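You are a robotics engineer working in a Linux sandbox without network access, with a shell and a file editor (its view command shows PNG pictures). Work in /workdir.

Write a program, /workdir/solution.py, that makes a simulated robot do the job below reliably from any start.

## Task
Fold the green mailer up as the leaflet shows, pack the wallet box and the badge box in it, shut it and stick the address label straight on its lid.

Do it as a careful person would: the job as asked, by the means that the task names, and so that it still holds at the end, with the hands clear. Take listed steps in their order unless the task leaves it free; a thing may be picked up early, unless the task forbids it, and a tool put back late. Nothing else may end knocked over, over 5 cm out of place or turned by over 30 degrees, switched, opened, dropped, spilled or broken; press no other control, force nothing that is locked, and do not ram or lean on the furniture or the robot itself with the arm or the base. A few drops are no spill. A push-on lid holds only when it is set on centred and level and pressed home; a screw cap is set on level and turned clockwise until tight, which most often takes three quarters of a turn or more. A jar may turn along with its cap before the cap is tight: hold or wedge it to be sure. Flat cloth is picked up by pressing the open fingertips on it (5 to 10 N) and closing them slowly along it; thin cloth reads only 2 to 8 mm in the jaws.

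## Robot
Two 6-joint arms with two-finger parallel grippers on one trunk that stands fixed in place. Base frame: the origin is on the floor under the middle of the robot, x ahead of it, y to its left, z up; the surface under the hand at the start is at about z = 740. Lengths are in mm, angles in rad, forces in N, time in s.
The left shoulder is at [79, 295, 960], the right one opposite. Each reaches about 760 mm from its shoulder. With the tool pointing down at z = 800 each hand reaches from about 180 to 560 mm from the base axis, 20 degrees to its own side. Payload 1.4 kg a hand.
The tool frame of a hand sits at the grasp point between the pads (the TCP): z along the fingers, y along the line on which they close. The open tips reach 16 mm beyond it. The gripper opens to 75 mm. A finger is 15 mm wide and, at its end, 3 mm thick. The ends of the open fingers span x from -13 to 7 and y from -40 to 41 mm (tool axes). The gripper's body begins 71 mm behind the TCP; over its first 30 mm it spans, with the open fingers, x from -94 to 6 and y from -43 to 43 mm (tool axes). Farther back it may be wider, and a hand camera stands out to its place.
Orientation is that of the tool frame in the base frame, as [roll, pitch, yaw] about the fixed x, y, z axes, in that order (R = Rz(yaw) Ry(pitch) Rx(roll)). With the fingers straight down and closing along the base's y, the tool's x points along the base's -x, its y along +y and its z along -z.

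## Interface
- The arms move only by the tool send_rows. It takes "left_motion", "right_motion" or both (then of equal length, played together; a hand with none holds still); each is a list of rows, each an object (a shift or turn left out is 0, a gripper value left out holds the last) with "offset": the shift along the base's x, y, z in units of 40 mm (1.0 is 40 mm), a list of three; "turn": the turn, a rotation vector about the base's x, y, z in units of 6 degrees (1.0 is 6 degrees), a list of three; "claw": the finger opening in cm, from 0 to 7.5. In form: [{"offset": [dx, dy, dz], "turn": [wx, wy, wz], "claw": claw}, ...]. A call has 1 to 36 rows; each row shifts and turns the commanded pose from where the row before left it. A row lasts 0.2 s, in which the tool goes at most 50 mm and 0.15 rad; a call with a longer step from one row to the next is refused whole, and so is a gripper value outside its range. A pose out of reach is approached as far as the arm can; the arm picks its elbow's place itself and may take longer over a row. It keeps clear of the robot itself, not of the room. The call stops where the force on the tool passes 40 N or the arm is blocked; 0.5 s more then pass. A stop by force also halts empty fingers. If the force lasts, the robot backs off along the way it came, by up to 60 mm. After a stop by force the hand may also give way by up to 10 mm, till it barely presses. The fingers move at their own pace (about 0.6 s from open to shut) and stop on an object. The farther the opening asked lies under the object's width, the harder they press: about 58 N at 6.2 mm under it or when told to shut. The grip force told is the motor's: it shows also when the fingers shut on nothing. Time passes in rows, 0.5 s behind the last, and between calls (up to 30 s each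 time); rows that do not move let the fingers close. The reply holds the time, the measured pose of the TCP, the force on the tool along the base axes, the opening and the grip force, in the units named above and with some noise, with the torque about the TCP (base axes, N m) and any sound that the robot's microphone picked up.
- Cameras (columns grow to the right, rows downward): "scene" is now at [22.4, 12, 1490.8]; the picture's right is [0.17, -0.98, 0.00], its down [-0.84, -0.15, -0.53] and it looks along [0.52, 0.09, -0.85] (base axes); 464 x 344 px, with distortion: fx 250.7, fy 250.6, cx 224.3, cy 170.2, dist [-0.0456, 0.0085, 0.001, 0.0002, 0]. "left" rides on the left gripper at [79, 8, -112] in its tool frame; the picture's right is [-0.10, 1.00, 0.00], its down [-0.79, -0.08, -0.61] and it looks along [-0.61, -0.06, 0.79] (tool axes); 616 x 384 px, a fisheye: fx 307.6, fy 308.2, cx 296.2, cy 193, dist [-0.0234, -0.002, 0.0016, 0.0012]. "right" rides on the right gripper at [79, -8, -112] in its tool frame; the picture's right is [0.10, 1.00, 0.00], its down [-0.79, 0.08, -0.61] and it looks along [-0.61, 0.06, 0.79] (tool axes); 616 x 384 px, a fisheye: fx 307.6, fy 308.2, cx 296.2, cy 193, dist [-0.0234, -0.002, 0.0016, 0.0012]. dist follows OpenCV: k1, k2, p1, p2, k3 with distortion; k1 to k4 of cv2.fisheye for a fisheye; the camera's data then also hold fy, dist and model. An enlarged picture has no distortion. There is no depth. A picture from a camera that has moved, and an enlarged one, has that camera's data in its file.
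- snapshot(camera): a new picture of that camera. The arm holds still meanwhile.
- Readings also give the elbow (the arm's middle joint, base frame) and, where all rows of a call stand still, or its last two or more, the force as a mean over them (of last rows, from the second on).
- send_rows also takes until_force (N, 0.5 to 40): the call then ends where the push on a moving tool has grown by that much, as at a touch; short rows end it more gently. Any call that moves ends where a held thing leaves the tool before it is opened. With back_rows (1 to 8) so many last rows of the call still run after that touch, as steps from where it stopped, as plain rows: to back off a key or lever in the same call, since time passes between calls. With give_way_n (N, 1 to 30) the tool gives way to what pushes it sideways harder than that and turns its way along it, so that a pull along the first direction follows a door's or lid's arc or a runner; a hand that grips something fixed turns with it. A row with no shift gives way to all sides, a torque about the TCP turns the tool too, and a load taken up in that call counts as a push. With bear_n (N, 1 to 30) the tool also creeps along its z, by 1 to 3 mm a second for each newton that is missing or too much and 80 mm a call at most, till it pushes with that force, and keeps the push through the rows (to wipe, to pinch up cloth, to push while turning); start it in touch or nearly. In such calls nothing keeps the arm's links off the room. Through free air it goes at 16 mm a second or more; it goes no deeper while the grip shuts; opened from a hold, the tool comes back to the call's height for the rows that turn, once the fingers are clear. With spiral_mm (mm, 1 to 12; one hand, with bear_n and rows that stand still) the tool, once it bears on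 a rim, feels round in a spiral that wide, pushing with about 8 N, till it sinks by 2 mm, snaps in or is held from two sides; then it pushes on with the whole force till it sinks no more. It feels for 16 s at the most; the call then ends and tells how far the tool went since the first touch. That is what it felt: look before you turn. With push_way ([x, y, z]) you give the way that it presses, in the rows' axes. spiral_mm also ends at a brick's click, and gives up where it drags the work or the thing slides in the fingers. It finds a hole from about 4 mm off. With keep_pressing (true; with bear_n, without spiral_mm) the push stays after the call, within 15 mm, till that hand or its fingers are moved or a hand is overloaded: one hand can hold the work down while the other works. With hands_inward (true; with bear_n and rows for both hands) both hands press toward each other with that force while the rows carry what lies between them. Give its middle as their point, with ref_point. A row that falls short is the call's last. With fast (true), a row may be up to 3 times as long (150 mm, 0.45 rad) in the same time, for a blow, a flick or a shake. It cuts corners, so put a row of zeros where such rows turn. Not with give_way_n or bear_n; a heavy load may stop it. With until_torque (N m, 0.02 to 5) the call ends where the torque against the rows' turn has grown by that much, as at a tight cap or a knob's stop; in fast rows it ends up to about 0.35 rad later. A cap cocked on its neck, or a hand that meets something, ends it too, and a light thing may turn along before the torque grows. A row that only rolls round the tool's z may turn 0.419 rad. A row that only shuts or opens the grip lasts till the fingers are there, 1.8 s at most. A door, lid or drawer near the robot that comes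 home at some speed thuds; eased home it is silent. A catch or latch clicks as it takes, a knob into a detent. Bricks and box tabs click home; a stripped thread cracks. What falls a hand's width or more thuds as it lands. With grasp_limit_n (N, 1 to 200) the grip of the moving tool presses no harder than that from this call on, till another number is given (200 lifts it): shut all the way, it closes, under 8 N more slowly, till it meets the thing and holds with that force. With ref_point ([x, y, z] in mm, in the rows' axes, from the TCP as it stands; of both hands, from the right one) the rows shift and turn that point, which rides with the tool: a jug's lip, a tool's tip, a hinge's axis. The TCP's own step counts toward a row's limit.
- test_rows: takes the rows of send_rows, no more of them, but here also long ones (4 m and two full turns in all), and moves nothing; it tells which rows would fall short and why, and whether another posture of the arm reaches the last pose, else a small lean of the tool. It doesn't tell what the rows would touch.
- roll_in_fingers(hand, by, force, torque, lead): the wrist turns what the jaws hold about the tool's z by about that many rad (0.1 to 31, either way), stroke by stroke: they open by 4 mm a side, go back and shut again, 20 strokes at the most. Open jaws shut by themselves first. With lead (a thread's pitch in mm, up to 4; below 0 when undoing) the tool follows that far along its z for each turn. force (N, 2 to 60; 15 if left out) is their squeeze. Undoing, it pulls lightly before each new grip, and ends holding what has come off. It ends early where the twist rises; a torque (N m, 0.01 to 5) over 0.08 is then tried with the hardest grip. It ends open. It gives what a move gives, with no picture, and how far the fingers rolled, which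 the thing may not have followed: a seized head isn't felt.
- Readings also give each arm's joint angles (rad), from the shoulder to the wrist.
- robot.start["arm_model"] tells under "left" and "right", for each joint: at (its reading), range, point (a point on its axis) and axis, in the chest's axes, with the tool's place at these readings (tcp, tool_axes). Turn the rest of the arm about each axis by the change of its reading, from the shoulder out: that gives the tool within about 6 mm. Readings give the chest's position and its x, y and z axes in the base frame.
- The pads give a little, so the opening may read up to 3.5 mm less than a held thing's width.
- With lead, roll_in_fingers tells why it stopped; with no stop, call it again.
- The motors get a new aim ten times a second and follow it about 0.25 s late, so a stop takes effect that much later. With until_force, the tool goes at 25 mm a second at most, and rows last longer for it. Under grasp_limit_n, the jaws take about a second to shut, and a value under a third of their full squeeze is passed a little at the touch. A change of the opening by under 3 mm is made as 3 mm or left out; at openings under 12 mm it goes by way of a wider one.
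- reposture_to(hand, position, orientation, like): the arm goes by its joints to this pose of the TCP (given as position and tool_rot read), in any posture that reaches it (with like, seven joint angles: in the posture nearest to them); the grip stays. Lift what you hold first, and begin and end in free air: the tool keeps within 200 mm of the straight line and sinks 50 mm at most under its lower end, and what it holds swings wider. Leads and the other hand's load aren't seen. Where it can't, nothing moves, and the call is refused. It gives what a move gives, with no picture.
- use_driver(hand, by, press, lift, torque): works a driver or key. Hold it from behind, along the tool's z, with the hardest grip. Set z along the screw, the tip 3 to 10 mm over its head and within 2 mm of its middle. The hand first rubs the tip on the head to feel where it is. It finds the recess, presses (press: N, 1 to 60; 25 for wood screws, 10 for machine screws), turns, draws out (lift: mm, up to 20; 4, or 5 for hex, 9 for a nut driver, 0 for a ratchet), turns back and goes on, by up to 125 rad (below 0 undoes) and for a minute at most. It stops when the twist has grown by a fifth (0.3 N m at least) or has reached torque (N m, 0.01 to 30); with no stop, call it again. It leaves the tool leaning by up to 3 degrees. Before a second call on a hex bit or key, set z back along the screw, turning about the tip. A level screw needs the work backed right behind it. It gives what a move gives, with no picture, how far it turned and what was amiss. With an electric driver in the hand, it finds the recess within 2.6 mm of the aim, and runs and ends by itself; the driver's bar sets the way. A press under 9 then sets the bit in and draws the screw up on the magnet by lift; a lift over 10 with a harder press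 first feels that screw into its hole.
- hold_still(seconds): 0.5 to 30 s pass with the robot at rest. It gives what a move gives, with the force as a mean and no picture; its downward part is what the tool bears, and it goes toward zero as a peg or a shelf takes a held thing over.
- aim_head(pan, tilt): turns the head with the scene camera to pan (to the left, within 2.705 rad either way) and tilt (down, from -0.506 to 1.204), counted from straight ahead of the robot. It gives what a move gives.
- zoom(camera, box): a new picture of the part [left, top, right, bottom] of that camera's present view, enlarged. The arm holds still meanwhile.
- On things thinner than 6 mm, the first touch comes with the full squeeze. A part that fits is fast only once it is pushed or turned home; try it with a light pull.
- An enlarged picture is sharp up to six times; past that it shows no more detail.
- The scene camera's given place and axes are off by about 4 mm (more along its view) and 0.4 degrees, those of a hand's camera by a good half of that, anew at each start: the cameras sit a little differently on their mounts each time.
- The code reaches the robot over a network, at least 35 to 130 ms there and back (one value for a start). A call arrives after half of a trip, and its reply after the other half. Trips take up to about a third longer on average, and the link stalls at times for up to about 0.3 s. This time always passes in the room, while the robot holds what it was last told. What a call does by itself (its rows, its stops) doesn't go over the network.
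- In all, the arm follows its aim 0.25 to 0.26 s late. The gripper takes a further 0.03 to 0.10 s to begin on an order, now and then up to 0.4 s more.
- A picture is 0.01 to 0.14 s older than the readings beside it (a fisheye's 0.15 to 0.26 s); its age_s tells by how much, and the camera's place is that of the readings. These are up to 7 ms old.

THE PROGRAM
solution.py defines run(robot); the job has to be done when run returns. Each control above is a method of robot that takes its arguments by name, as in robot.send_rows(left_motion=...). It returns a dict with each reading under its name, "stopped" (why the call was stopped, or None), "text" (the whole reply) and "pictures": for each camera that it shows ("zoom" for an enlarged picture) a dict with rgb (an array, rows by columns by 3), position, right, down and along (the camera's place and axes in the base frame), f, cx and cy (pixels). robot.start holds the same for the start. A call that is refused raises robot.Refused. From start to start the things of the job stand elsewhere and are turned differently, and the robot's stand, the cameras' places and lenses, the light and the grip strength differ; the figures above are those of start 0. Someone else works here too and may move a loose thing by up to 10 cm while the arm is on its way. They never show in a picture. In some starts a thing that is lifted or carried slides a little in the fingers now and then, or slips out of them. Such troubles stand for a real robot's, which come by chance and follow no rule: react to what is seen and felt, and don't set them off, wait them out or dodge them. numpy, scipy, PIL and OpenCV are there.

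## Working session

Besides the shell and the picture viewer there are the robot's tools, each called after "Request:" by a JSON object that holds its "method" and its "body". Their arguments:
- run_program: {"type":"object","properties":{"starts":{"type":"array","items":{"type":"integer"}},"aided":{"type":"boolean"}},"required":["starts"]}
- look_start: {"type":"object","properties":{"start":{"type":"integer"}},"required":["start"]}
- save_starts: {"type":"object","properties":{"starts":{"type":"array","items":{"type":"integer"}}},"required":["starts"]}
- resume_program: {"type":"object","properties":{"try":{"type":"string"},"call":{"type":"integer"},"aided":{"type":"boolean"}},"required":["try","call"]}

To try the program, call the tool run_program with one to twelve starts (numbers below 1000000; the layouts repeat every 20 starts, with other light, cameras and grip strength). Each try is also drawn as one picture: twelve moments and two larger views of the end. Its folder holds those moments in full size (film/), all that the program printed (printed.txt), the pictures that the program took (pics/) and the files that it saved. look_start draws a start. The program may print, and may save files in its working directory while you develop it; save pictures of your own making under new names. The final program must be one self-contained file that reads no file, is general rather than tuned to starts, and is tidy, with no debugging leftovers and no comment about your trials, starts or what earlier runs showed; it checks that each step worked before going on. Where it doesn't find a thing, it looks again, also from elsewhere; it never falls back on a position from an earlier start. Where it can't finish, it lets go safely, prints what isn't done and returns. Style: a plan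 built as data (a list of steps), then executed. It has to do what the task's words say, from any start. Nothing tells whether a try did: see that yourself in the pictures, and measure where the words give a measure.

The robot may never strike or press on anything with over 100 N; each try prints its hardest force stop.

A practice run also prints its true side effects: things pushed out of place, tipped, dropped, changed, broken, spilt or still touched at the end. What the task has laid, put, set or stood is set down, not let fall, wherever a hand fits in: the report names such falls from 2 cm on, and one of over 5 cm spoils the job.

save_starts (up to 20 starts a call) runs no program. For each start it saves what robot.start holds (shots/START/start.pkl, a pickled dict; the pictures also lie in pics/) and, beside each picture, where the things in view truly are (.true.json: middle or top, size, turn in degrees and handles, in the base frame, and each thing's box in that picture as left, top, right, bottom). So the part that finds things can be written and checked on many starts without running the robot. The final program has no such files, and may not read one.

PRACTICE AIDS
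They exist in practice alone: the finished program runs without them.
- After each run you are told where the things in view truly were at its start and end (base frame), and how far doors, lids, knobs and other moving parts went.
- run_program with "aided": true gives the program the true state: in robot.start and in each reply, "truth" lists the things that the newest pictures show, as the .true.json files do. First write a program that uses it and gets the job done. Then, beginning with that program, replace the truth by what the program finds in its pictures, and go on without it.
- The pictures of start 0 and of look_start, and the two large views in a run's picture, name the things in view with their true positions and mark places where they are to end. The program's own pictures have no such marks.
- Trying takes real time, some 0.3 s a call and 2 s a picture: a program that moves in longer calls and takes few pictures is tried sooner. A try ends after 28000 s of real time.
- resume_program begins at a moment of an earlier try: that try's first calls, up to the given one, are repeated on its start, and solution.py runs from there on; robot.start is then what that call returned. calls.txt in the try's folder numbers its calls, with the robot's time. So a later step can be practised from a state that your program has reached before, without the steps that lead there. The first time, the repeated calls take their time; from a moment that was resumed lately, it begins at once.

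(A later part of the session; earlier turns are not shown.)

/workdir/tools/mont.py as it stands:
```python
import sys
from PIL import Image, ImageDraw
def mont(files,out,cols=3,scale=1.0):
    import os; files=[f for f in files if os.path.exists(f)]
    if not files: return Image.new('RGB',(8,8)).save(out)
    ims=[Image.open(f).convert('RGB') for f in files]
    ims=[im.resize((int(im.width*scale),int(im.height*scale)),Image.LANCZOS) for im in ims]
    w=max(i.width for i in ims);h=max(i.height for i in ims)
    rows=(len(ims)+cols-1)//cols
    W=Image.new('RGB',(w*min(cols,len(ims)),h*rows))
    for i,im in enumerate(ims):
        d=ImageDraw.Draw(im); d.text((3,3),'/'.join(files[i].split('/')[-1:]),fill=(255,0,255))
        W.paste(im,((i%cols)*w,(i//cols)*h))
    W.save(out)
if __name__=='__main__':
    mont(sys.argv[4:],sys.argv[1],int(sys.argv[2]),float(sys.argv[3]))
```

```bash
cd /workdir; cat dev/f_pack.py
```

```text
# ---------------------------------------------------------------- packing

def box_routes(start, stops, goal, tilt=0):
    """Poses of a box on its way through some stops to a goal, where it is tilted, for either way that it can turn."""
    places = np.array([start[:3, 3], *stops, goal[:3, 3]])
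    lengths = np.linalg.norm(np.diff(places, axis=0), axis=1)
    places = np.vstack([places[:1]] + [np.linspace(a, b, int(length / 45) + 2)[1:]
                                       for a, b, length in zip(places, places[1:], lengths)])
    gone = np.r_[0, np.linalg.norm(np.diff(places[:, :2], axis=0), axis=1).cumsum()]
    shares = np.minimum(gone / max(gone[-1] - 150, gone[-1] / 2, 1), 1)
    least = wrap(yaw_of(goal) - yaw_of(start), 180)
    return [pose(places, turn(goal[:3, 0], shares * tilt) @ turn(UP, yaw_of(start) + shares * by))
            for by in (least, least - 180 * np.sign(least))]


def plan_carry(hands, name, routes):
    """The ease of the best grasp and route for a box, and the tool's poses along it."""
    width = GOODS[name][1]
    rots = np.concatenate([turn((0, 1, 0), face * np.arange(-30, 51, 10)) @ pointing(face=(face, 0, 0))
                           for face in (1, -1)])
    grasps = hand_on(rots, (0, 0, 5) + 6 * rots[:, :, 2] * (1, 1, 0))
    options = []
    for route in routes:
        paths = route @ grasps[:, None]
        scores = hands.rate("left", np.concatenate([raised(paths[:, :1], 30), paths], 1),
                            [75, 75] + [width + 4] * (len(route) - 1), touched=(name, "front wall", "back wall", "lid"))
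        merits = np.minimum(scores, 0.8) - 0.2 * rots[:, 2, 2] - 0.01 * len(options)
        options.append((merits.max(), scores[merits.argmax()], paths[merits.argmax()]))
    return max(options, key=lambda option: option[0])[1:]


def carry_box(hands, name, path):
    """Take a box across its width, carry it low and set it down. If it meets something, put it back."""
    rig, arm, width = hands.rig, hands.arms["left"], GOODS[name][1]

    def check_grip():
        if abs(arm.width - width) > 5:
            raise Trouble(f"the {name} isn't between the fingers")

    grasp = come_over(hands, name, raised(path[0], 30), 75) @ path[0]
    rig.move({"left": [raised(grasp, 22)]}, step=8)
    rig.settle("left", 3, 2)
    rig.move({"left": [grasp, Mark(grasp, 0, rows=7)]}, step=10, grasp_limit_n=16)
    try:
        check_grip()
        rig.move({"left": list(path[1:-2])}, step=16)
        rig.settle("left", 2, 2)
        check_grip()
        rig.move({"left": [path[-2], Mark(path[-1], force=-1.5 * UP)]}, step=8)
    except Trouble:
        if abs(arm.width - width) < 5:
            gone = np.linalg.norm(path[:, :3, 3] - arm.tool()[:3, 3], axis=1).argmin()
            rig.move({"left": [*path[:gone][::-1], path[0], Mark(path[0], 75, rows=5), raised(path[0], 30)]}, step=12)
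        raise
    rig.move({"left": [Mark(path[-1], width + 8, rows=4), raised(path[-1], 20), path[-3]]}, step=8)


def pack(hands, name):
    """Lay a box in the middle of the mailer, on top of what is there."""
    m, start = hands.mailer, hands.things[name].frame
    stops = [start[:3, 3] + 28 * UP, *carry(m.place, [(-215, -20, 32), (-160, -20, 76), (0, -8, 76), (0, 5, 48)])]
    score, path = plan_carry(hands, name, box_routes(start, stops, m.place @ pose((0, 13, hands.floor + 7)), 13))
    hands.need(score, f"pack the {name}")
    carry_box(hands, name, path)


# ---------------------------------------------------------------- shutting

def pinch_lid(hands, side, shapes, other):
    """Hold the upright lid by reaching over its flat wing."""
    way = WAY[side]
    fingers = turn(UP, way * np.arange(-10, 61, 10)) @ (-way, 0, 0)
    grasps = np.concatenate([hand((way * 59, y, CARD / 2), fingers, face * np.cross(fingers, UP))
                             for face in (1, -1) for y in (145, 160, 172)])
    paths = np.stack([shapes[0].frames["lid"] @ grasps @ pose((0, 0, -d)) for d in (95, 45, 0, 0)], 1)
    scores = hands.rate(side, paths, [36, 36, 36, 3], shapes[:1] * 3 + [shapes[-4]], ("lid", f"{side} wing"), other)
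    hands.need(scores.max(), "hold the lid")
    outside, _, grasp, _ = paths[scores.argmax()]
    hands.travel(side, outside, 36)
    marks = [grasp, Mark(grasp, 0, rows=5), Mark(grasp, force=-6 * UP, rows=4)]
    hands.rig.move({side: marks}, step=12, grasp_limit_n=50)
    return [Mark(grasp, rows=3), Mark(grasp, 36, rows=4), outside]


# The front fingertip's way round the crease of a wing or the flap: outward and forward of the crease, the opening,
# the fold's angle and the push for each 100 mm of crease.
# The flap is folded less far, as it is its spring against the front wall that keeps the lid shut.
TAB_IN = [(38, 10, 10, 20, 2.6), (35, 20, 14, 37, 3), (27, 29, 28, 55, 2.8), (14, 35, 42, 73, 2.2), (0, 36, 46, 93, 2)]
WING_HOME = [(-20, 33, 43, 123, 1.8), (-38, 31, 39, 140, 1.5), (-38, 18, 21, 158, 0), (-38, 65, 72, 100, 0),
             (30, 65, 72, 92, 0)]
FLAP_HOME = [(-14, 35, 45, 113, 1.8), (-16, 34, 42, 116, 1), (-16, 65, 72, 90, 0), (45, 65, 72, 70, 0)]


def fold_tab(hands, side, tab):
    """Funnel a wing or the flap between the jaws, one finger behind the lid, and squeeze it toward the lid."""
    m, rig, holder = hands.mailer.folded({"lid": min(hands.mailer.angles["lid"], 6)}), hands.rig, OTHER[side]
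    _, _, at, out = PANELS[tab]
    along, length = np.cross(out, UP), 1.5 if tab == "flap" else 0.9
    start = min(m.angles[tab], 35) if tab == "flap" else m.angles[tab]
    first = [(*(turn(UP, start) @ (r, -off, 0))[:2], 10, start, 0) for r, off in ((60, 30), (38, 14))]
    moments = np.array(first + [moment for moment in TAB_IN if moment[3] > start + 8]
                       + (FLAP_HOME if tab == "flap" else WING_HOME))
    shapes, widths = [m.folded({tab: angle}) for angle in moments[:, 3]], moments[:, 2]
    # A wing is pushed near the lid's own crease, and a little farther than its own way, as the lid gives.
    shift = (WAY[side] * 15, 0, 0) if tab == "flap" else (0, -8, 0) + np.outer(4 * (moments[:, 3] < 80), UP)
    places = carry(m.frames["lid"], at + shift + moments[:, :2] @ (out, UP))
    fingers = turn(UP, np.arange(-45, 46, 7.5)) @ -out
    rots = m.frames["lid"][:3, :3] @ np.concatenate([
        turn(along, slant) @ pointing(fingers, face * np.cross(fingers, UP))
        for slant in (0, -12, 12) for face in (1, -1)])
    forward = rots[:, None, :, 1] * np.sign(rots[:, None, :, 1] @ m.way(UP, "lid"))[..., None]
    paths = holding(rots[:, None], TIP, places - forward * widths[:, None] / 2)
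    scores = hands.rate(side, paths, widths, shapes, (tab, "lid"))
    best = (np.minimum(scores, 1.1) - np.linspace(0, 0.15, len(scores))).argmax()
    hands.need(scores[best], f"fold the {tab}")
    filled = filling(hands.arms[side], paths[best], 45)
    hands.draw_back(side)
    if tab == "flap":
        leave = pinch_lid(hands, holder, shapes, filled)
    else:
        hold, room = hands.find_hold(holder, [(0, 2), (-20, 2), (20, 2)], shapes, filled)
        hands.need(room, "hold the mailer down")
        hands.press(holder, hold, 11)
        leave = [Mark(hold.tool, rows=2), raised(hold.tool, 25)]
    marks = [Mark(tool, width, shape.way(UP, tab) * push * length, gradual=True)
             for tool, width, shape, push in zip(paths[best], widths, shapes, moments[:, 4])]
    hands.travel(side, marks[0].tool, widths[0])
    rig.follow({side: marks[1:-3]}, most=7 if tab == "flap" else 4, slips=2, grasp_limit_n=15)
    if abs(hands.arms[side].miss() @ m.way(UP, "lid")) > 18:
        raise Trouble(f"the fingertip has slid off the {tab}")
    rig.move({side: [marks[-3]._replace(rows=4)]}, slips=2)
    rig.wait(12)
    rig.move({side: [marks[-2]._replace(rows=5), marks[-1]]}, step=10, slips=2)
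    hands.mailer = shapes[-1]
    hands.draw_back(side)
    rig.move({holder: leave}, step=15)


def side_holds(mailer, side, outward=80):
    """Poses in which the open fingertips stand on the top of a side wall, clear of the lid's way."""
    way = WAY[side]
    return np.array([holding(mailer.place[:3, :3] @ turn((0, 1, 0), way * lean) @ pointing(face=(-way, 0, 0)),
                             (7, 0, 16), mailer.at("base", way * outward, 0, WALL + 5 * np.tan(np.radians(lean))))
                     for lean in (15, 22, 30)])


# The jaws astride the lid's front edge: the angles of lid and flap, the hand's tilt, the opening,
# the y of the back fingertip on the lid, and the pushes across the lid and along it toward its crease.
LID_OVER = [(lid, 75, 0, 75, 180, push, 0)
            for lid, push in ((15, 1.5), (32, 2), (46, 2.3), (59, 2.4), (45, 0), (32, 0))]
LID_IN = [(58, 126, 26, 30, 176, 1.6, 1.6), (63, 126, 29, 30, 176, 2, 1.4), (68, 126, 32, 30, 176, 2.2, 1.2),
          (74, 100, 12, 48, 178, 2.6, 0), (80, 92, 5, 75, 179, 3, 0), (87, 90, 3, 75, 179, 3, 0)]
LID_BACK = [(42, 122, 16, 43, 172, 0, 1.5), (28, 122, 2, 42, 172, -0.5, 1.5), (14, 122, -10, 42, 172, -0.7, 1.5),
            (24, 72, -10, 75, 182, 0, 0)]
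# The same while the lid stays as it is: without its angle, and with the tilt counted from that.
FLAP_IN = [(75, -42, 49, 193, 1.1, 0), (80, -41, 49, 187, 1, 1.3), (92, -39, 46, 181, 0.9, 2.2),
           (104, -37, 42, 177, 0.9, 2.6), (116, -34, 36, 176, 0.9, 2.4), (126, -31, 30, 176, 1.1, 1.8)]
FLAP_BACK = [(55, -28, 75, 193, 0, 0), (75, -26, 63, 192, 0, 0), (95, -22, 56, 188, 0, 0.5),
             (112, -21, 49, 180, 0, 1.5)]


def plan_lid(hands, side, moments):
    """The ease of a hand's best way through some moments at the lid, the other hand's hold for it, and the marks."""
    m, way, holder = hands.mailer, WAY[side], OTHER[side]
    moments = np.array([(min(m.angles["lid"], 52), m.angles["flap"], *moments[0][2:5], 0, 0)] * 3 + moments)
    shapes, widths = [m.folded({"lid": lid, "flap": flap}) for lid, flap in moments[:, :2]], moments[:, 3]
    offs, lifts = np.r_[6, 6, 2, np.zeros(len(moments) - 3)], np.r_[50, np.zeros(len(moments) - 1)]
    tilted, paths = m.place[:3, :3] @ turn((1, 0, 0), moments[:, 2]), []
    for x in (0, 20):
        places = [shape.at("lid", way * x, y, -off) for shape, y, off in zip(shapes, moments[:, 4], offs)]
        places = places + lifts[:, None] * (tilted @ UP)
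        for lean, face in product(range(0, 51, 10), (1, -1)):
            rots = tilted @ turn((0, 1, 0), way * lean) @ pointing(face=(face, 0, 0))
            back = rots[:, :, 1] * np.sign(rots[:, :, 1] @ m.way((0, 1, 0)))[:, None]
            corner = 5.5 * np.sin(np.radians(lean)) * rots[:, :, 2]
            paths.append(holding(rots, TIP, places - back * widths[:, None] / 2 - corner))
    paths, holds, options = np.array(paths), side_holds(m, holder), []
    rooms = hands.rate(holder, np.stack([raised(holds, 25), holds, holds, holds], 1), 50,
                       [m, *shapes[2::len(shapes) // 3][:3]], (*closed_side(holder), f"{holder} wing", "lid"))
    for index, (hold, room) in enumerate(zip(holds, rooms)):
        scores = hands.rate(side, paths, widths, shapes, ("lid", "flap"), filling(hands.arms[holder], hold, 50))
        best = (np.minimum(scores, 1) - np.linspace(0, 0.1, len(scores))).argmax()
        options.append((min(scores[best], room, 0.9), -index, paths[best]))
    score, index, path = max(options, key=lambda option: option[:2])
    marks = [Mark(tool, width, shape.way((0, -along, across), "lid"), gradual=True)
             for tool, shape, width, (across, along) in zip(path, shapes, widths, moments[:, 5:])]
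    return score, side, -index, marks


def astride_lid(hands, moments):
    """Hold the mailer by a side wall and set the other hand astride the lid's edge. Gives that hand and its marks."""
    score, side, index, marks = max((plan_lid(hands, side, moments) for side in SIDES), key=lambda option: option[0])
    hands.need(score, "lower the lid")
    holder = OTHER[side]
    hands.draw_back(side)
    for outward in (78, 74, 71):
        hands.press(holder, Mark(side_holds(hands.mailer, holder, outward)[index], 50), 17)
        if hands.arms[holder].miss()[2] < 6:
            break
        hands.let_go(holder, 45)
    hands.travel(side, *marks[0][:2])
    hands.rig.settle(side, 2.5, 2)
    hands.rig.move({side: marks[1:3]}, step=10)
    return side, marks[3:]


def bend_lid(hands):
    """Bend the lid part of the way down, which takes its wings inside the side walls."""
    m, rig = hands.mailer, hands.rig
    side, marks = astride_lid(hands, [moment for moment in LID_OVER if moment[0] > min(m.angles["lid"] + 5, 31)])
    rig.move({side: marks[:-2]}, step=8)
    rig.follow({side: [marks[-3]]}, most=3)
    jammed = hands.arms[side].miss() @ unit(marks[-3].force) > 10
    rig.wait(0.5 if jammed else 10)
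    rig.move({side: [*marks[-2:], raised(marks[-1].tool, 50)]}, step=10)
    if jammed:
        hands.mailer = m.folded({wing: m.angles[wing] - 4 for wing in ("left wing", "right wing")})
        raise Trouble("a wing stands on its side wall")
    hands.mailer = m.folded({"lid": 36, "left wing": 90, "right wing": 90})


def refold_flap(hands):
    """After a tuck that missed: catch the flap by its edge, fold it again and bend the lid back up by it."""
    m, rig = hands.mailer, hands.rig
    lid = min(m.angles["lid"], 53)
    side, marks = astride_lid(hands, [(lid, flap, lid + tilt, *rest) for flap, tilt, *rest in FLAP_BACK] + LID_BACK)
    rig.follow({side: [mark._replace(rows=3) for mark in marks[:-1]]},
               every_way=True, most=3, slips=2, grasp_limit_n=14)
    rig.wait(10)
    rig.move({side: [marks[-1]._replace(rows=6), raised(marks[-1].tool, 50)]}, step=10, slips=2)
    hands.mailer = m.folded({"lid": 34, "flap": 72})


def tuck_lid(hands):
    """Push the flap in, pinch it to the lid and lower both, so that the flap passes inside the front wall.

    The lid is pressed against its spring first: else the push on the flap would turn the lid and not the flap."""
    m, rig = hands.mailer, hands.rig
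    rest = min(m.angles["lid"], 52)
    lid, (flap, tilt, *grip, _, _) = np.clip(rest + 15, 48, 56), FLAP_IN[0]
    side, marks = astride_lid(hands, [(rest, flap, rest + tilt, *grip, 0.3, 0)]
                              + [(lid, flap, lid + tilt, *more) for flap, tilt, *more in FLAP_IN] + LID_IN)
    rig.follow({side: [mark._replace(rows=2) for mark in marks[1:-3]]},
               every_way=True, most=3, slips=2, grasp_limit_n=14)
    if hands.arms[side].miss()[2] < -9:
        raise Trouble("the lid doesn't come down")
    rig.move({side: [*marks[-3:], marks[-1]._replace(force=-14 * UP, rows=6)]}, step=6, slips=2)
    rig.wait(10)
    hands.mailer = m.folded({"lid": 80, "flap": 95})


def press_lid(hands):
    """Press the lid home near its front edge, which wedges its flap behind the front wall."""
    m = hands.mailer
    shut = m.folded({"lid": 90, "flap": 90})
    rots = ROTATIONS[ROTATIONS[:, 2, 2] < -0.8]
    paths = np.stack([hand_on(rots, m.at("lid", 0, 185, 0) + 20 * UP), hand_on(rots, shut.at("lid", 0, 185, 0))], 1)
    merits = {side: np.minimum(hands.rate(side, paths, 0, [m, shut], ("lid", "flap")), 1) - 2 * rots[:, 2, 2]
              for side in SIDES}
    side = max(SIDES, key=lambda side: merits[side].max())
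    above, down = paths[merits[side].argmax()]
    hands.need(merits[side].max() + 2 * down[2, 2], "press the lid home")
    force = min(22, strongest(hands.arms[side], down))
    hands.travel(side, above)
    hands.rig.move({side: [Mark(down, force=-2 * UP, rows=4), Mark(down, force=-force * UP, rows=4)]}, step=8)
    hands.rig.wait(10)
    hands.rig.move({side: [Mark(down, rows=10), Mark(raised(down, 10), rows=10), raised(down, 40)]}, step=8)
    hands.mailer, hands.floor = shut, WALL
```

```bash
cd /workdir; cat dev/d_look.py
```

```text
# ---------------------------------------------------------------- looking

def cover(arm, tool, width):
    """The places and radii of balls that hide at least what an arm does."""
    points = balls(arm, tool, width)
    return np.vstack([points, points[-7:-2] + 45 * UP]), np.r_[RADII, RADII[-7:-2]] * 1.15 + 4


def without_arms(hands, view):
    """A view with the arms marked as hiding what lies behind them, and with the trunk before the table left out."""
    if hands.near is not None:
        for x, y in product((0, 60, 120), range(-600, 600, 60)):
            tile = block("tile", flat(hands.near - 32 - x, y, 0), (60, 60, 0)).corners()
            if carry(inv(view.pose), tile)[:, 2].min() > 10:
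                hide(view, tile)
    for arm in hands.arms.values():
        hide(view, *cover(arm, arm.tool(), arm.width))
    return view


def lookout(hands, side, target, heading, steep, distance, width=0.0, other=None):
    """A pose in which a hand's camera looks at a target along about a heading and downward by so many degrees."""
    arm, tools = hands.arms[side], []
    toward = unit((arm.shoulder - target) * (1, 1, 0))
    changes = product(range(0, 161, 40), (0, 10, 25, -12, -24))
    for shift, extra in sorted(changes, key=lambda by: by[0] + 5 * abs(by[1])):
        rot = turn(UP, heading) @ turn((0, 1, 0), steep + extra + 24 - 90) @ pointing()
        sight = turn(UP, heading) @ turn((0, 1, 0), steep + extra) @ (distance, 0, 0)
        tool = holding(rot, arm.mount[:3, 3], target + shift * toward - sight)
        tools.append(raised(tool, max(0, TABLE + 60 - carry(tool, TIP)[2])))
    scores = ease(arm, np.array(tools), width, [], other=hands.filled(OTHER[side]) if other is None else other)
    for solid in hands.solids():
        scores = np.minimum(scores, (solid.distance(balls(arm, np.array(tools), width)) - RADII).min(1) / 40)
    return tools[(scores > 0.7).argmax()] if scores.max() > 0.7 else None


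def bearing(arm, point):
    return np.degrees(np.arctan2(*(point - arm.shoulder)[1::-1]))


def watch(hands, points, right):
    """A view from the head or the left hand that shows some points from above, past the right hand in some pose."""
    arm, middle, scene = hands.arms["left"], points.mean(0), hands.rig.scene
    places, radii = cover(hands.arms["right"], right, 0)

    def merit(eye):
        clear = cdist(np.linspace(eye, points, 40).reshape(-1, 3), places) > radii
        return clear.reshape(40, len(points), -1).all((0, 2)).mean() + 0.5 * unit(eye - middle)[2]

    other = np.vstack([hands.filled("right"), filling(hands.arms["right"], right) + (0, 0, 0, 10)])
    tools = [lookout(hands, "left", middle, bearing(arm, middle) + swing, steep, distance, 75, other)
             for swing, distance, steep in product((0, -40, 40, -80), (250, 330), (85, 65))]
    merits = [-1 if tool is None else merit(carry(tool, arm.mount[:3, 3])) - 0.004 * i for i, tool in enumerate(tools)]
    if max(merits) < merit(scene.pose[:3, 3]) - 0.03:
        return scene
    tool = tools[np.argmax(merits)]
    hands.travel("left", tool, 75)
    return hands.rig.look("left")


def views(hands):
    """Pictures of the table: from the head, turned this way and that, and then from each hand."""
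    for pan in (0, 0.3, -0.3):
        hands.rig.aim_head(pan)
        yield without_arms(hands, hands.rig.look("scene"))
    for side, arm in hands.arms.items():
        target = np.array([430, 230 * arm.sign, TABLE])
        tool = lookout(hands, side, target, bearing(arm, target), 70, 380)
        if tool is not None:
            hands.travel(side, tool)
            yield without_arms(hands, hands.rig.look(side))
            hands.draw_back(side)


def search(hands, name, finder):
    """What a finder makes of the first picture in which it finds something."""
    for view in views(hands):
        found = finder(view)
        if found is not None:
            hands.draw_back()
            hands.rig.aim_head(0)
            return found
    raise Trouble(f"the {name} isn't to be seen")


def on_table(hands, right=-650):
    """Marks the cells of the table, up to some y on the right, that are within reach."""
    return (np.abs(XS - hands.near - 260) < 280) * ((YS < hands.left + 20) & (YS > right))[:, None]


def close_look(hands, view, solid, tint, margin=12):
    """The pose of a thing of some tint from an enlarged picture, or None if it isn't about where the solid is."""
    close = without_arms(hands, hands.rig.zoom(view, solid.corners(), margin))
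    corners = carry(inv(solid.frame), solid.corners())
    place, share = match(close, Tints(close).votes(tint), corners, solid.frame)
    return place if share > 0.4 else None


def find_label(hands):
    def finder(view):
        place, score = spot_label(view, on_table(hands))
        return close_look(hands, view, block("label", place, LABEL), "white") if score > 0.3 else None

    hands.label = search(hands, "label", finder)
    hands.things["feeder"] = block("feeder", hands.label @ pose((0, 40, -FEEDER[2])), np.add(FEEDER, (14, 14, 0)))
    hands.things["label"] = block("label", hands.label, np.add(LABEL, (10, 10, 4)), low=-6)


def find_box(hands, name):
    def finder(view):
        if "feeder" in hands.things:
            hide(view, block("feeder", hands.things["feeder"].frame, np.add(FEEDER, 16)).corners())
        place, score = spot_box(view, name, on_table(hands, -450))
        return close_look(hands, view, block(name, place, GOODS[name]), COLOURS[name]) if score > 0.3 else None

    hands.things[name] = block(name, search(hands, name, finder), GOODS[name])


def find_boxes(hands):
    for name in GOODS:
        find_box(hands, name)


def come_over(hands, name, tool, claw):
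    """Bring the left hand over a box and see that this still lies where it did."""
    hands.travel("left", tool, claw)
    view, box = without_arms(hands, hands.rig.look("left")), hands.things[name]
    place, share = match(view, Tints(view).votes(COLOURS[name]), carry(inv(box.frame), box.corners()), box.frame)
    if share < 0.15 or np.linalg.norm(carry(place @ inv(box.frame), box.corners()) - box.corners(), axis=1).max() > 14:
        raise Trouble(f"the {name} isn't where it was")
    return place @ inv(box.frame)


def find_blank(hands):
    """Find the flat blank, the edges of the table and the leaflet."""
    def finder(view):
        place = spot_blank(view)
        if place is not None:
            hands.near, hands.left = table_edges(view)
            leaflet = spot_leaflet(view, place)[0]
            hands.things["leaflet"] = block("leaflet", leaflet, (430, 120, 290))
        return place

    hands.near = None
    hands.mailer = Mailer(search(hands, "green mailer", finder))


def fixed_creases(hands, shape):
    """The creases that needn't be looked at: the latched ones, and those that a lowered lid hides."""
    return hands.latched | ({"flap", "left wing", "right wing"} if shape.angles["lid"] > 35 else set())


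def look(hands, before=None, unsure=()):
    """See where the mailer lies and how it is folded: as expected, as before, or otherwise at the creases named."""
    expected = hands.mailer
    shapes = [expected]
    if before is not None and before.angles != expected.angles:
        shapes.append(before.folded({name: expected.angles[name] for name in hands.latched}))
    possible = shapes + [expected.folded({name: angle}) for name in unsure for angle in (0, 45, 90)]
    corners = np.vstack([solid.corners() for shape in possible for solid in shape.solids()])

    def finder(view, margin=35, shifts=tuple(product((-60, 0, 60), (-60, 0, 60), (-0.3, 0, 0.3)))):
        close = hands.rig.zoom(view, corners, margin)
        if expected.angles["lid"] < 35:
            hide(close, hands.things["leaflet"].corners())
        misfit, mailer = min((Fit(close, shape, unsure, fixed_creases(hands, shape)).best(shifts) for shape in shapes),
                             key=lambda fit: fit[0])
        return mailer if misfit < (0.06 if mailer.angles["lid"] > 35 and len(shifts) > 1 else 0.03) else None

    hands.mailer = finder(hands.rig.scene, 8, [(0, 0, 0)]) or search(hands, "green mailer", finder)


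def look_at_lid(hands):
    """From above a lid that is ajar looks shut, so look at it from the side."""
    m, fits = hands.mailer, []
    shapes, loose = [m.folded({"lid": lid, "flap": flap}) for lid, flap in ((46, 74), (80, 95))], {"lid", "flap"}
    corners = np.vstack([solid.corners() for lid in (30, 90) for solid in m.folded({"lid": lid}).solids()])
    for swing, side in product((10, 30, 50), SIDES):
        heading = yaw_of(m.place) + 90 + (90 - swing) * WAY[side]
        tool = lookout(hands, side, m.at("base", 0, 0, WALL + 25), heading, 18, 250, 75)
        if tool is not None:
            hands.travel(side, tool, 75)
            close = hands.rig.zoom(hands.rig.look(side), corners)
            fits += [Fit(close, shape, loose, set(PANELS) - loose).best([(0, 0, 0)]) for shape in shapes]
            hands.draw_back(side)
            misfit, seen = min(fits, key=lambda fit: fit[0])
            if misfit < 0.02 + 0.01 * len(fits) / len(shapes):
                lid, flap = seen.angles["lid"], np.clip(seen.angles["flap"] + 3, 25, 76)
                tucked, ajar = {"lid": min(lid, 90), "flap": 95}, {"lid": min(lid, 55), "flap": flap}
                hands.mailer = m.folded(tucked if lid > (62 if flap > 60 else 68) else ajar)
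                return
    raise Trouble("the lid can't be made out")


def look_for_box(hands, name):
    """See whether a box lies in the mailer, or else where it does lie."""
    m, size = hands.mailer, GOODS[name]
    if m.angles["left outer wall"] > 80:
        mouth = block("mouth", m.place, (146, 98, WALL), WALL).corners()
        close = hands.rig.zoom(hands.rig.scene, mouth, 25)
        hide(close, mouth)
        share = (getattr(Tints(close), COLOURS[name]) * close.hidden).sum() / close.hidden.sum()
        if share > 0.3 * size[0] * size[1] / (146 * 98):
            hands.floor += size[2]
            del hands.things[name]
            return
    find_box(hands, name)


def look_for_label(hands):
    """See whether the label lies on the lid, or else where it does lie."""
    if hands.pinch is None:
        place = close_look(hands, hands.rig.scene, block("label", hands.mailer.place @ ON_LID, LABEL), "white", 25)
        if place is None:
            find_label(hands)
        seen = inv(hands.mailer.place) @ (hands.label if place is None else place)
        hands.stuck = seen if np.linalg.norm(gap(seen, ON_LID)[:3]) < 40 else None


# Each sighting: how far the camera is swung round the blank, how steeply it looks down, and from how far.
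TOUR = ((0, 62, 270), (-70, 55, 230), (-35, 85, 240), (35, 45, 230), (80, 70, 230), (30, 88, 210), (0, 45, 200))


def calibrate(hands):
    """Look at the flat blank from many sides, to learn where the hands and the cameras truly are."""
    rig = hands.rig
    scene = rig.look("scene")
    close = rig.zoom(scene, carry(hands.mailer.place, rim(OUTLINE)[0]))
    from_head = sight_blank(close, hands.mailer.place, 2)
    if from_head is None:
        raise Trouble("the outline of the blank can't be made out")
    calibration = Calibration(rig, level(close.pose @ inv(from_head[0])))
    for side, arm in rig.arms.items():
        middle, count = carry(calibration.blank, (0, 40, 0)), 0
        for swing, steep, distance in TOUR:
            tool = lookout(hands, side, middle, bearing(arm, middle) + swing * arm.sign, steep, distance)
            if tool is not None:
                hands.travel(side, tool)
                count += calibration.add(side, rig.look(side))
        hands.draw_back(side)
        if count < 3:
            raise Trouble(f"the {side} hand's camera doesn't see enough of the blank")
    hands.mailer = Mailer(calibration.blank)
    rig.head_error = inv(scene.told) @ calibration.blank @ from_head[0] @ inv(close.pose) @ scene.pose
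    rig.look("scene")
```

View /workdir/runs/123_start909/film.png

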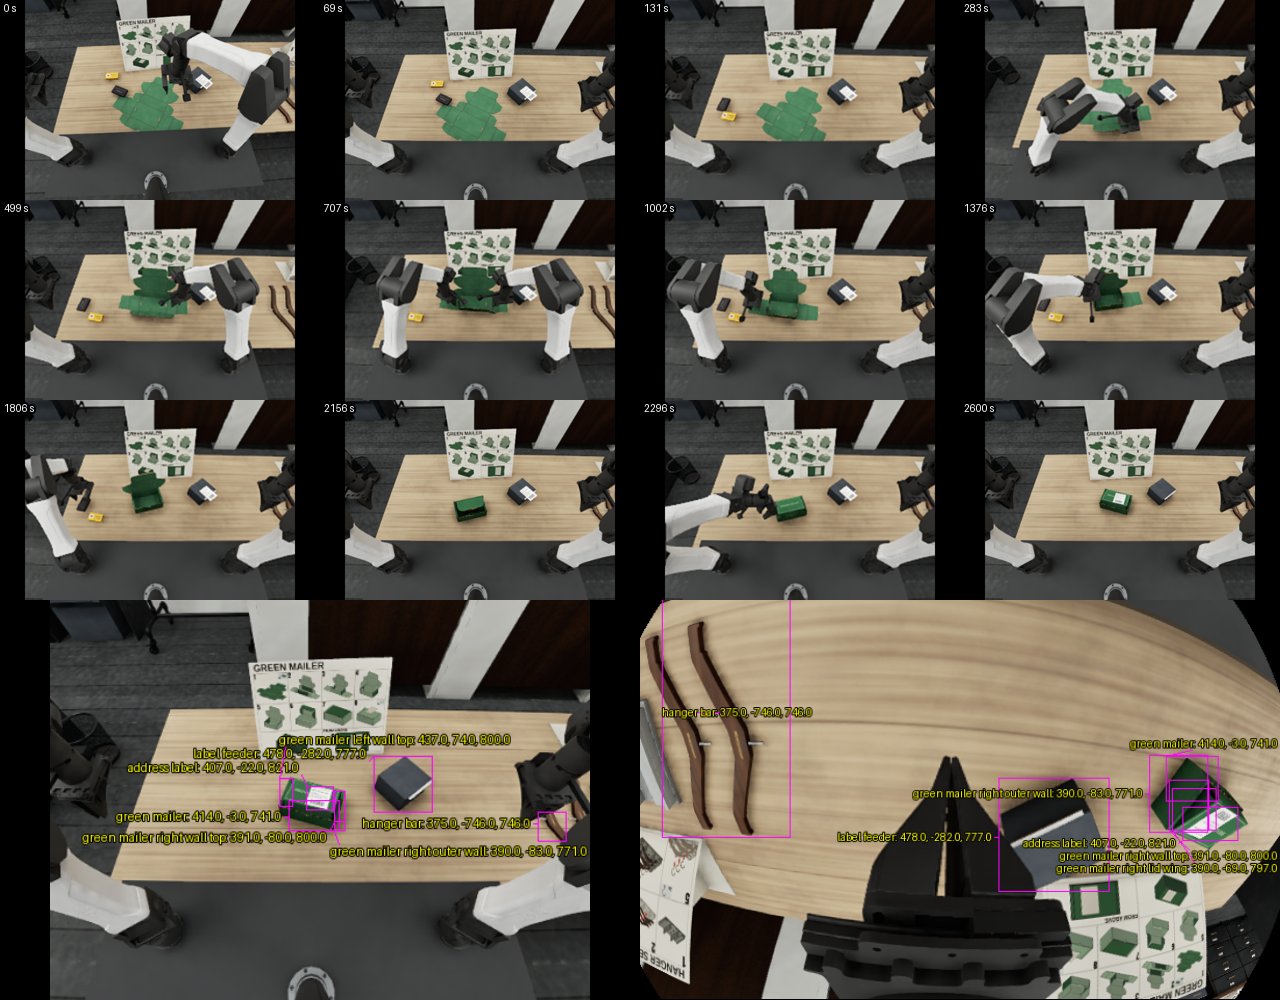

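```bash
cd /workdir; cat dev/g_label.py; ls runs/123_start909/pics | tail -30; wc -l runs/123_start909/calls.txt; tail -30 runs/123_start909/calls.txt | cut -c1-200
```

```text
# ---------------------------------------------------------------- the label

LOW = 11.0


def hovering(pitch):
    """The height of the jaws at which the hanging label just clears the lid."""
    return 82 * np.sin(np.radians(pitch)) + 10


class Pinch:
    """The jaws on the label's free end, in its frame, with the fingers turned from its length by a slant."""

    def __init__(self, slant, face):
        self.slant, self.along = slant, turn(UP, slant) @ (0, 1, 0)
        self.point = np.array([14 * np.sin(np.radians(slant)), -28.5, 0])
        self.grip = hand(self.point, self.along, face * np.cross(self.along, UP))

    def tool(self, pitch, height=0.0, back=0.0, width=0.0):
        """The pose with the fingers pitched down and the lower fingertip at a height over the pinch."""
        tipped = about(self.point, np.cross(UP, self.along), pitch)
        return pose(height * UP - back * self.along + width / 2 * tipped[:3, 2]) @ tipped @ self.grip

    def outline(self, slope, height):
        """The label's edge as it slopes down from the jaws at a height, and lies flat where it has come down."""
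        points, slope = np.array(list(product((-30, 30), np.linspace(-42.5, 42.5, 5), [0]))), np.radians(slope)
        aloft = np.minimum((points - self.point) @ self.along, height / np.sin(slope))
        return points + np.outer(aloft * (np.cos(slope) - 1), self.along) + np.outer(height - aloft * np.sin(slope), UP)

    def twist(self, pitch):
        """Held at a slant, the label rests on one long edge. How far (rad) it turns clockwise as it is pressed flat."""
        return np.radians(pitch) ** 2 * np.sin(np.radians(2 * self.slant)) / 4 * (abs(self.slant) > 20)

    def picking(self, pitch):
        under = 14 * np.tan(np.radians(pitch)) + 6
        width = max((under + 10) / np.cos(np.radians(pitch)), 26)
        steps = [(-under, 40, width), (-under, 0, width), (-2, 0, width), (0, 0, 0),
                 (15, -4, 0), (35, -9, 0), (70, -19, 0)]
        return np.array([self.tool(pitch, *step) for step in steps]), [step[2] for step in steps]

    def laying(self, pitch):
        steps = [(hovering(pitch) + 25, 0), (hovering(pitch), 0), (LOW, 0), (6, 0), (9, 0), (9, 24), (35, 28)]
        return np.array([self.tool(pitch, *step) for step in steps])


def best_pitch(hands, frame, paths, widths, touched):
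    """The merit and the ease of the best of some paths of the right hand, which get steeper, and its index."""
    scores = hands.rate("right", frame @ np.array(paths), widths, touched=touched)
    merits = np.minimum(scores, 0.8) - 0.06 * np.arange(len(paths))
    return merits.max(), scores[merits.argmax()], merits.argmax()


def plan_label(hands):
    """The best pinch for both taking the label and laying it, with the ease and the hand's pitch for each.

    The hand should come to the lid from the right: from the left, its arm would hide the label."""
    options, picks, lays = [], (20, 30, 40, 50), (20, 28, 36)
    pinches = [Pinch(slant, face) for slant in range(-75, 76, 15) for face in (1, -1)]
    for pinch in [hands.pinch] if hands.pinch else pinches:
        paths, widths = zip(*map(pinch.picking, picks))
        picking = best_pitch(hands, hands.label, paths, np.max(widths, 0), ("feeder", "label"))
        if picking[1] > -0.3:
            laying = best_pitch(hands, hands.mailer.place @ ON_LID, list(map(pinch.laying, lays)), 0,
                                ("lid", "flap", "front wall"))
            sight = max(wrap(yaw_of(hands.mailer.place) + 90 + pinch.slant) + 45, 8) / 75
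            merit = min(picking[0], laying[0], sight) + 0.3 * (picking[0] + laying[0]) - abs(pinch.slant) / 400
            options.append((merit, min(picking[1], laying[1], sight), pinch, picks[picking[2]], lays[laying[2]]))
    return max(options, key=lambda option: option[0], default=(0, -1, None, 0, 0))[1:]


def take_label(hands, pinch, pitch):
    """Pinch the label's free end and peel it off the feeder. If the arm hides it there, look again without the arm."""
    rig, label, (path, widths) = hands.rig, hands.label, pinch.picking(pitch)
    behind, under, touch, shut, *peel = label @ path
    hands.travel("right", behind, widths[0])
    place = close_look(hands, rig.scene, block("label", label, LABEL), "white")
    if place is None or np.linalg.norm(gap(place, label)) > 8:
        hands.draw_back("right")
        find_label(hands)
        if np.linalg.norm(gap(hands.label, label)) > 5:
            raise Trouble("the label isn't where it was")
        hands.travel("right", behind, widths[0])
    rig.settle("right", 2, 2)
    marks = [under, touch, Mark(shut, 0, rows=8, gradual=True), Mark(shut, rows=3)]
    rig.move({"right": marks}, step=6, grasp_limit_n=25)
    hands.pinch = pinch
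    hands.things.pop("label", None)
    rig.move({"right": peel}, step=5)


def aim_label(hands, pinch, pitch):
    """Lower the label till it nearly lies on the lid, and put it straight. Gives the frame for the hand's poses."""
    rig, aim, edge = hands.rig, hands.mailer.place @ ON_LID, rim(block("label", pose(), LABEL).corners()[:4, :2])[0]
    view = watch(hands, carry(aim, edge), aim @ pinch.tool(pitch, LOW))
    for count, (height, slope, twist) in enumerate([(hovering(pitch), pitch + 5, -0.6)] + [(LOW, 0.8 * pitch, 1)] * 4):
        rig.move({"right": [aim @ pinch.tool(pitch, height)]}, step=6)
        rig.settle("right")
        close = rig.zoom(view, block("mailer", hands.mailer.place, (170, 110, WALL + 20)).corners())
        misfit, mailer = Fit(close, hands.mailer, (), PANELS).best([(0, 0, 0)])
        shift = np.linalg.norm(gap(mailer.place, hands.mailer.place))
        if misfit > 0.12 or shift > 20:
            raise Trouble("the mailer isn't where it was")
        meant = mailer.place @ ON_LID @ pose((0, 3, 0), spin(UP, twist * pinch.twist(pitch)))
        votes = Tints(without_arms(hands, close)).votes("white")
        seen, share = match(close, votes, pinch.outline(slope, height), meant)
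        if share < -0.15:
            hands.pinch = None
            raise Trouble("the label isn't between the fingers")
        hands.mailer, off = mailer, gap(seen, meant) * (1, 1, 0, 0, 0, 1) * (share > 0.2)
        sticks = count > 1 and shift > 4
        if sticks or (count and np.linalg.norm(off[:3]) < 4 and abs(off[5]) < 0.025):
            break
        aim = nudged(seen, off) @ inv(seen) @ aim
    return aim


def lay_label(hands):
    """Lay the label on the lid, and let it go once the other hand holds it down."""
    rig, place = hands.rig, hands.mailer.place
    score, pinch, pick, lay = plan_label(hands)
    hands.need(score, "take the label to the lid")
    above, *_ = path = place @ ON_LID @ pinch.laying(lay)
    filled = filling(hands.arms["right"], path[-4:]) + (0, 0, 0, 6)
    hold, room = hands.find_hold("left", [ON_LID[:2, 3] + (0, 17)], [], filled, 30)
    hands.need(room, "hold the label down")
    if hands.pinch is None:
        take_label(hands, pinch, pick)
    hands.travel("right", above)
    down, opened, away, off = aim_label(hands, pinch, lay) @ pinch.laying(lay)[-4:]
    holding_down = hands.mailer.place @ inv(place) @ hold.tool
    hands.travel("left", raised(holding_down, 35), hold.claw)
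    rig.move({"right": [down], "left": [raised(holding_down, 18)]}, step=4)
    hands.pinch = None
    try:
        hands.bear("left", holding_down, 8)
    finally:
        rig.move({"right": [Mark(down, 8, rows=3), opened, away, off]}, step=4, slips=1)
    hands.let_go("left")


def smooth_label(hands):
    """Dab the label down all over, from its middle outward, while the other hand keeps the mailer still."""
    spots = sorted(product(range(-24, 25, 12), np.linspace(-37, 37, 7), [0]), key=np.linalg.norm)
    places, rots = carry(hands.mailer.place @ hands.stuck, spots), ROTATIONS[ROTATIONS[:, 2, 2] < -0.8]
    paths, holds, options = hand_on(rots[:, None], places), side_holds(hands.mailer, "left", 72), []
    for hold, room in zip(holds, hands.rate("left", np.stack([raised(holds, 25), holds], 1), 50, touched=PANELS)):
        scores = np.minimum(hands.rate("right", paths[:, -4:], 0, other=filling(hands.arms["left"], hold, 50)), room)
        merits = np.minimum(scores, 1) - rots[:, 2, 2] - 0.02 * len(options)
        options.append((merits.max(), scores[merits.argmax()], hold, paths[merits.argmax()]))
    _, score, hold, tools = max(options, key=lambda option: option[0])
    hands.need(score, "smooth the label")
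    hands.press("left", Mark(hold, 50), 10)
    hands.travel("right", raised(tools[0], 20))
    dabs = [(raised(tool, 8), Mark(tool, force=-1.5 * UP, rows=4), Mark(tool, force=-7 * UP, rows=2),
             Mark(tool, force=-7 * UP), Mark(raised(tool, 8), rows=2)) for tool in tools]
    hands.rig.move({"right": [mark for dab in dabs for mark in dab]}, step=20)
712_zoom.json
712_zoom.png
714_left.json
714_left.png
715_zoom.json
715_zoom.png
718_zoom.json
718_zoom.png
726_left.json
726_left.png
728_zoom.json
728_zoom.png
733_zoom.json
733_zoom.png
738_zoom.json
738_zoom.png
747_zoom.json
747_zoom.png
748_zoom.json
748_zoom.png
762_zoom.json
762_zoom.png
782_zoom.json
782_zoom.png
783_zoom.json
783_zoom.png
785_left.json
785_left.png
786_zoom.json
786_zoom.png
721 runs/123_start909/calls.txt
692 2446.6 s send_rows
693 2448.2 s send_rows
694 2449.8 s send_rows
695 2453.4 s send_rows
696 2458.8 s send_rows
697 2458.9 s zoom
698 2466.4 s send_rows
699 2469.4 s send_rows
700 2473.8 s send_rows
701 2481.9 s send_rows
702 2489.7 s send_rows
703 2497.4 s send_rows
704 2505.2 s send_rows
705 2513.1 s send_rows
706 2520.8 s send_rows
707 2528.7 s send_rows
708 2536.4 s send_rows
709 2544.4 s send_rows
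710 2552.2 s send_rows
711 2560.1 s send_rows
712 2565.1 s send_rows
713 2569.5 s send_rows
714 2571.5 s send_rows
715 2577.8 s send_rows
716 2577.9 s zoom
717 2579.6 s zoom
718 2584.6 s send_rows
719 2584.7 s snapshot
720 2584.8 s zoom
721 2600.2 s send_rows
```

```bash
cd /workdir; ls runs/123_start909/pics | grep png | tail -32 | tr '\n' ' '; cd runs/123_start909/pics; python3 /workdir/tools/mont.py /tmp/m909.png 4 0.5 $(ls *_zoom.png | tail -16); sed -n 640,692p ../calls.txt | tr '\n' ';'
```

```text
618_zoom.png 633_zoom.png 651_zoom.png 664_zoom.png 665_scene.png 666_zoom.png 668_scene.png 669_zoom.png 671_scene.png 672_zoom.png 674_left.png 675_zoom.png 679_left.png 680_zoom.png 701_zoom.png 704_left.png 705_zoom.png 712_zoom.png 714_left.png 715_zoom.png 718_zoom.png 726_left.png 728_zoom.png 733_zoom.png 738_zoom.png 747_zoom.png 748_zoom.png 762_zoom.png 782_zoom.png 783_zoom.png 785_left.png 786_zoom.png 640 2295.6 s snapshot;641 2295.7 s zoom;642 2307.2 s send_rows;643 2311.1 s send_rows;644 2313.5 s send_rows;645 2324.1 s hold_still;646 2329.5 s send_rows;647 2333.3 s send_rows;648 2333.4 s zoom;649 2339.6 s send_rows;650 2339.7 s snapshot;651 2339.8 s zoom;652 2350.7 s send_rows;653 2355.9 s send_rows;654 2356.0 s zoom;655 2356.9 s send_rows;656 2357.7 s send_rows;657 2363.0 s send_rows;658 2367.0 s send_rows;659 2374.9 s send_rows;660 2377.8 s send_rows;661 2383.2 s send_rows;662 2383.2 s snapshot;663 2384.8 s send_rows;664 2384.9 s zoom;665 2388.3 s send_rows;666 2389.1 s send_rows;667 2390.1 s send_rows;668 2390.9 s send_rows;669 2391.0 s zoom;670 2393.2 s send_rows;671 2394.0 s send_rows;672 2394.8 s send_rows;673 2395.6 s send_rows;674 2395.7 s zoom;675 2400.4 s send_rows;676 2402.0 s send_rows;677 2404.8 s send_rows;678 2409.0 s send_rows;679 2410.6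 s send_rows;680 2416.7 s send_rows;681 2422.9 s send_rows;682 2423.0 s zoom;683 2424.7 s zoom;684 2429.4 s send_rows;685 2432.4 s send_rows;686 2437.9 s send_rows;687 2440.9 s send_rows;688 2443.4 s send_rows;689 2444.2 s send_rows;690 2445.0 s send_rows;691 2445.8 s send_rows;692 2446.6 s send_rows;
```

View /tmp/m909.png

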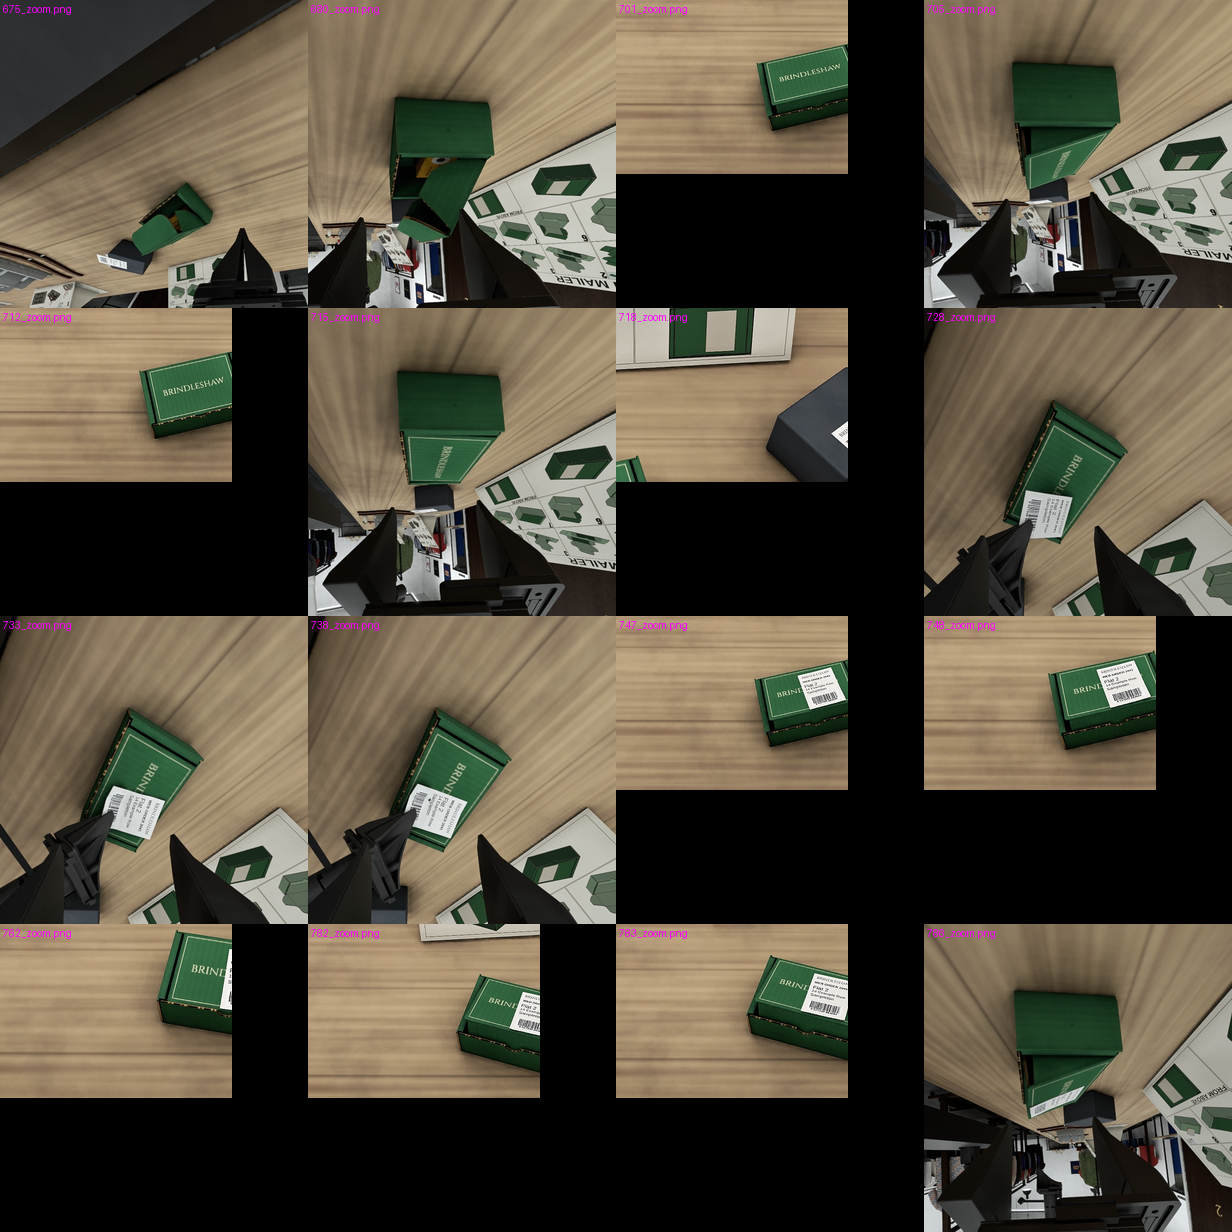

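```bash
cd /workdir; grep -n "def aim_head" -A48 dev/a_core.py; cat tools/env.py; cat tools/ck.py; cat tools/b.sh tools/final.sh
```

```text
474:    def aim_head(self, pan):
475-        if pan != self.pan:
476-            self.note(self.robot.aim_head(pan=pan, tilt=1.05))
477-            self.pan = pan
478-
479-    def look(self, camera):
480-        view = View(self.note(self.robot.snapshot(camera=camera))["pictures"][camera])
481-        view.camera, view.told = camera, view.pose
482-        if camera == "scene":
483-            view.pose, self.scene = view.pose @ self.head_error, view
484-        else:
485-            view.pose = self.arms[camera].tool() @ self.arms[camera].lens()
486-        return view
487-
488-    def zoom(self, view, points, margin=6):
489-        """An enlarged picture of the part of a view that holds the points."""
490-        at, size = view.project(points), np.array(view.rgb.shape[1::-1], float)
491-        low, high = at.min(0) - margin, at.max(0) + margin
492-        half = size * np.clip(((high - low) / size).max(), 1 / 6, 1) / 2
493-        middle = np.clip((low + high) / 2, half, size - half)
494-        reply = self.robot.zoom(camera=view.camera, box=np.r_[middle - half, middle + half].tolist())
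495-        close = View(reply["pictures"]["zoom"])
496-        close.pose = view.pose @ inv(view.told) @ close.pose
497-        return close
import os,sys,pickle,json,time
_cwd=os.getcwd(); os.chdir('/tmp')
exec(open('/workdir/solution.py').read())
os.chdir(_cwd)
def loadview(f):
    v=View.__new__(View); v.__dict__.update(pickle.load(open(f,'rb'))); return v
def picview(f):
    d=json.load(open(f.replace('.png','.json'))); d['rgb']=cv2.imread(f)[:,:,::-1].copy(); return View(d)
import builtins; print=builtins.print
# offline look at a checkpoint: python3 tools/ck.py RUN_startK/NNN 'code'
import sys
_a=sys.argv[1:]; sys.argv=[0,'']
exec(open('/workdir/tools/dry2.py').read())
class _R:
    start=st; calls=0; Refused=Exception
def load(path):
    global rig
    import __main__
    d=restore(_R(),path); rig=d["rig"]; [setattr(a,"shunned",[]) for a in rig.arms.values()]; return d['hands']
h=load(_a[0]); exec(_a[1])
#!/bin/bash
/workdir/tools/build.sh a_core.py b_blank.py c_model.py c_sight.py c_things.py d_hands.py d_look.py e_fold.py e_move.py f_pack.py g_label.py h_plan.py dbg.py x_dev.py "$@"
#!/bin/bash
/workdir/tools/build.sh a_core.py b_blank.py c_model.py c_sight.py c_things.py d_hands.py d_look.py e_fold.py e_move.py f_pack.py g_label.py h_plan.py
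```

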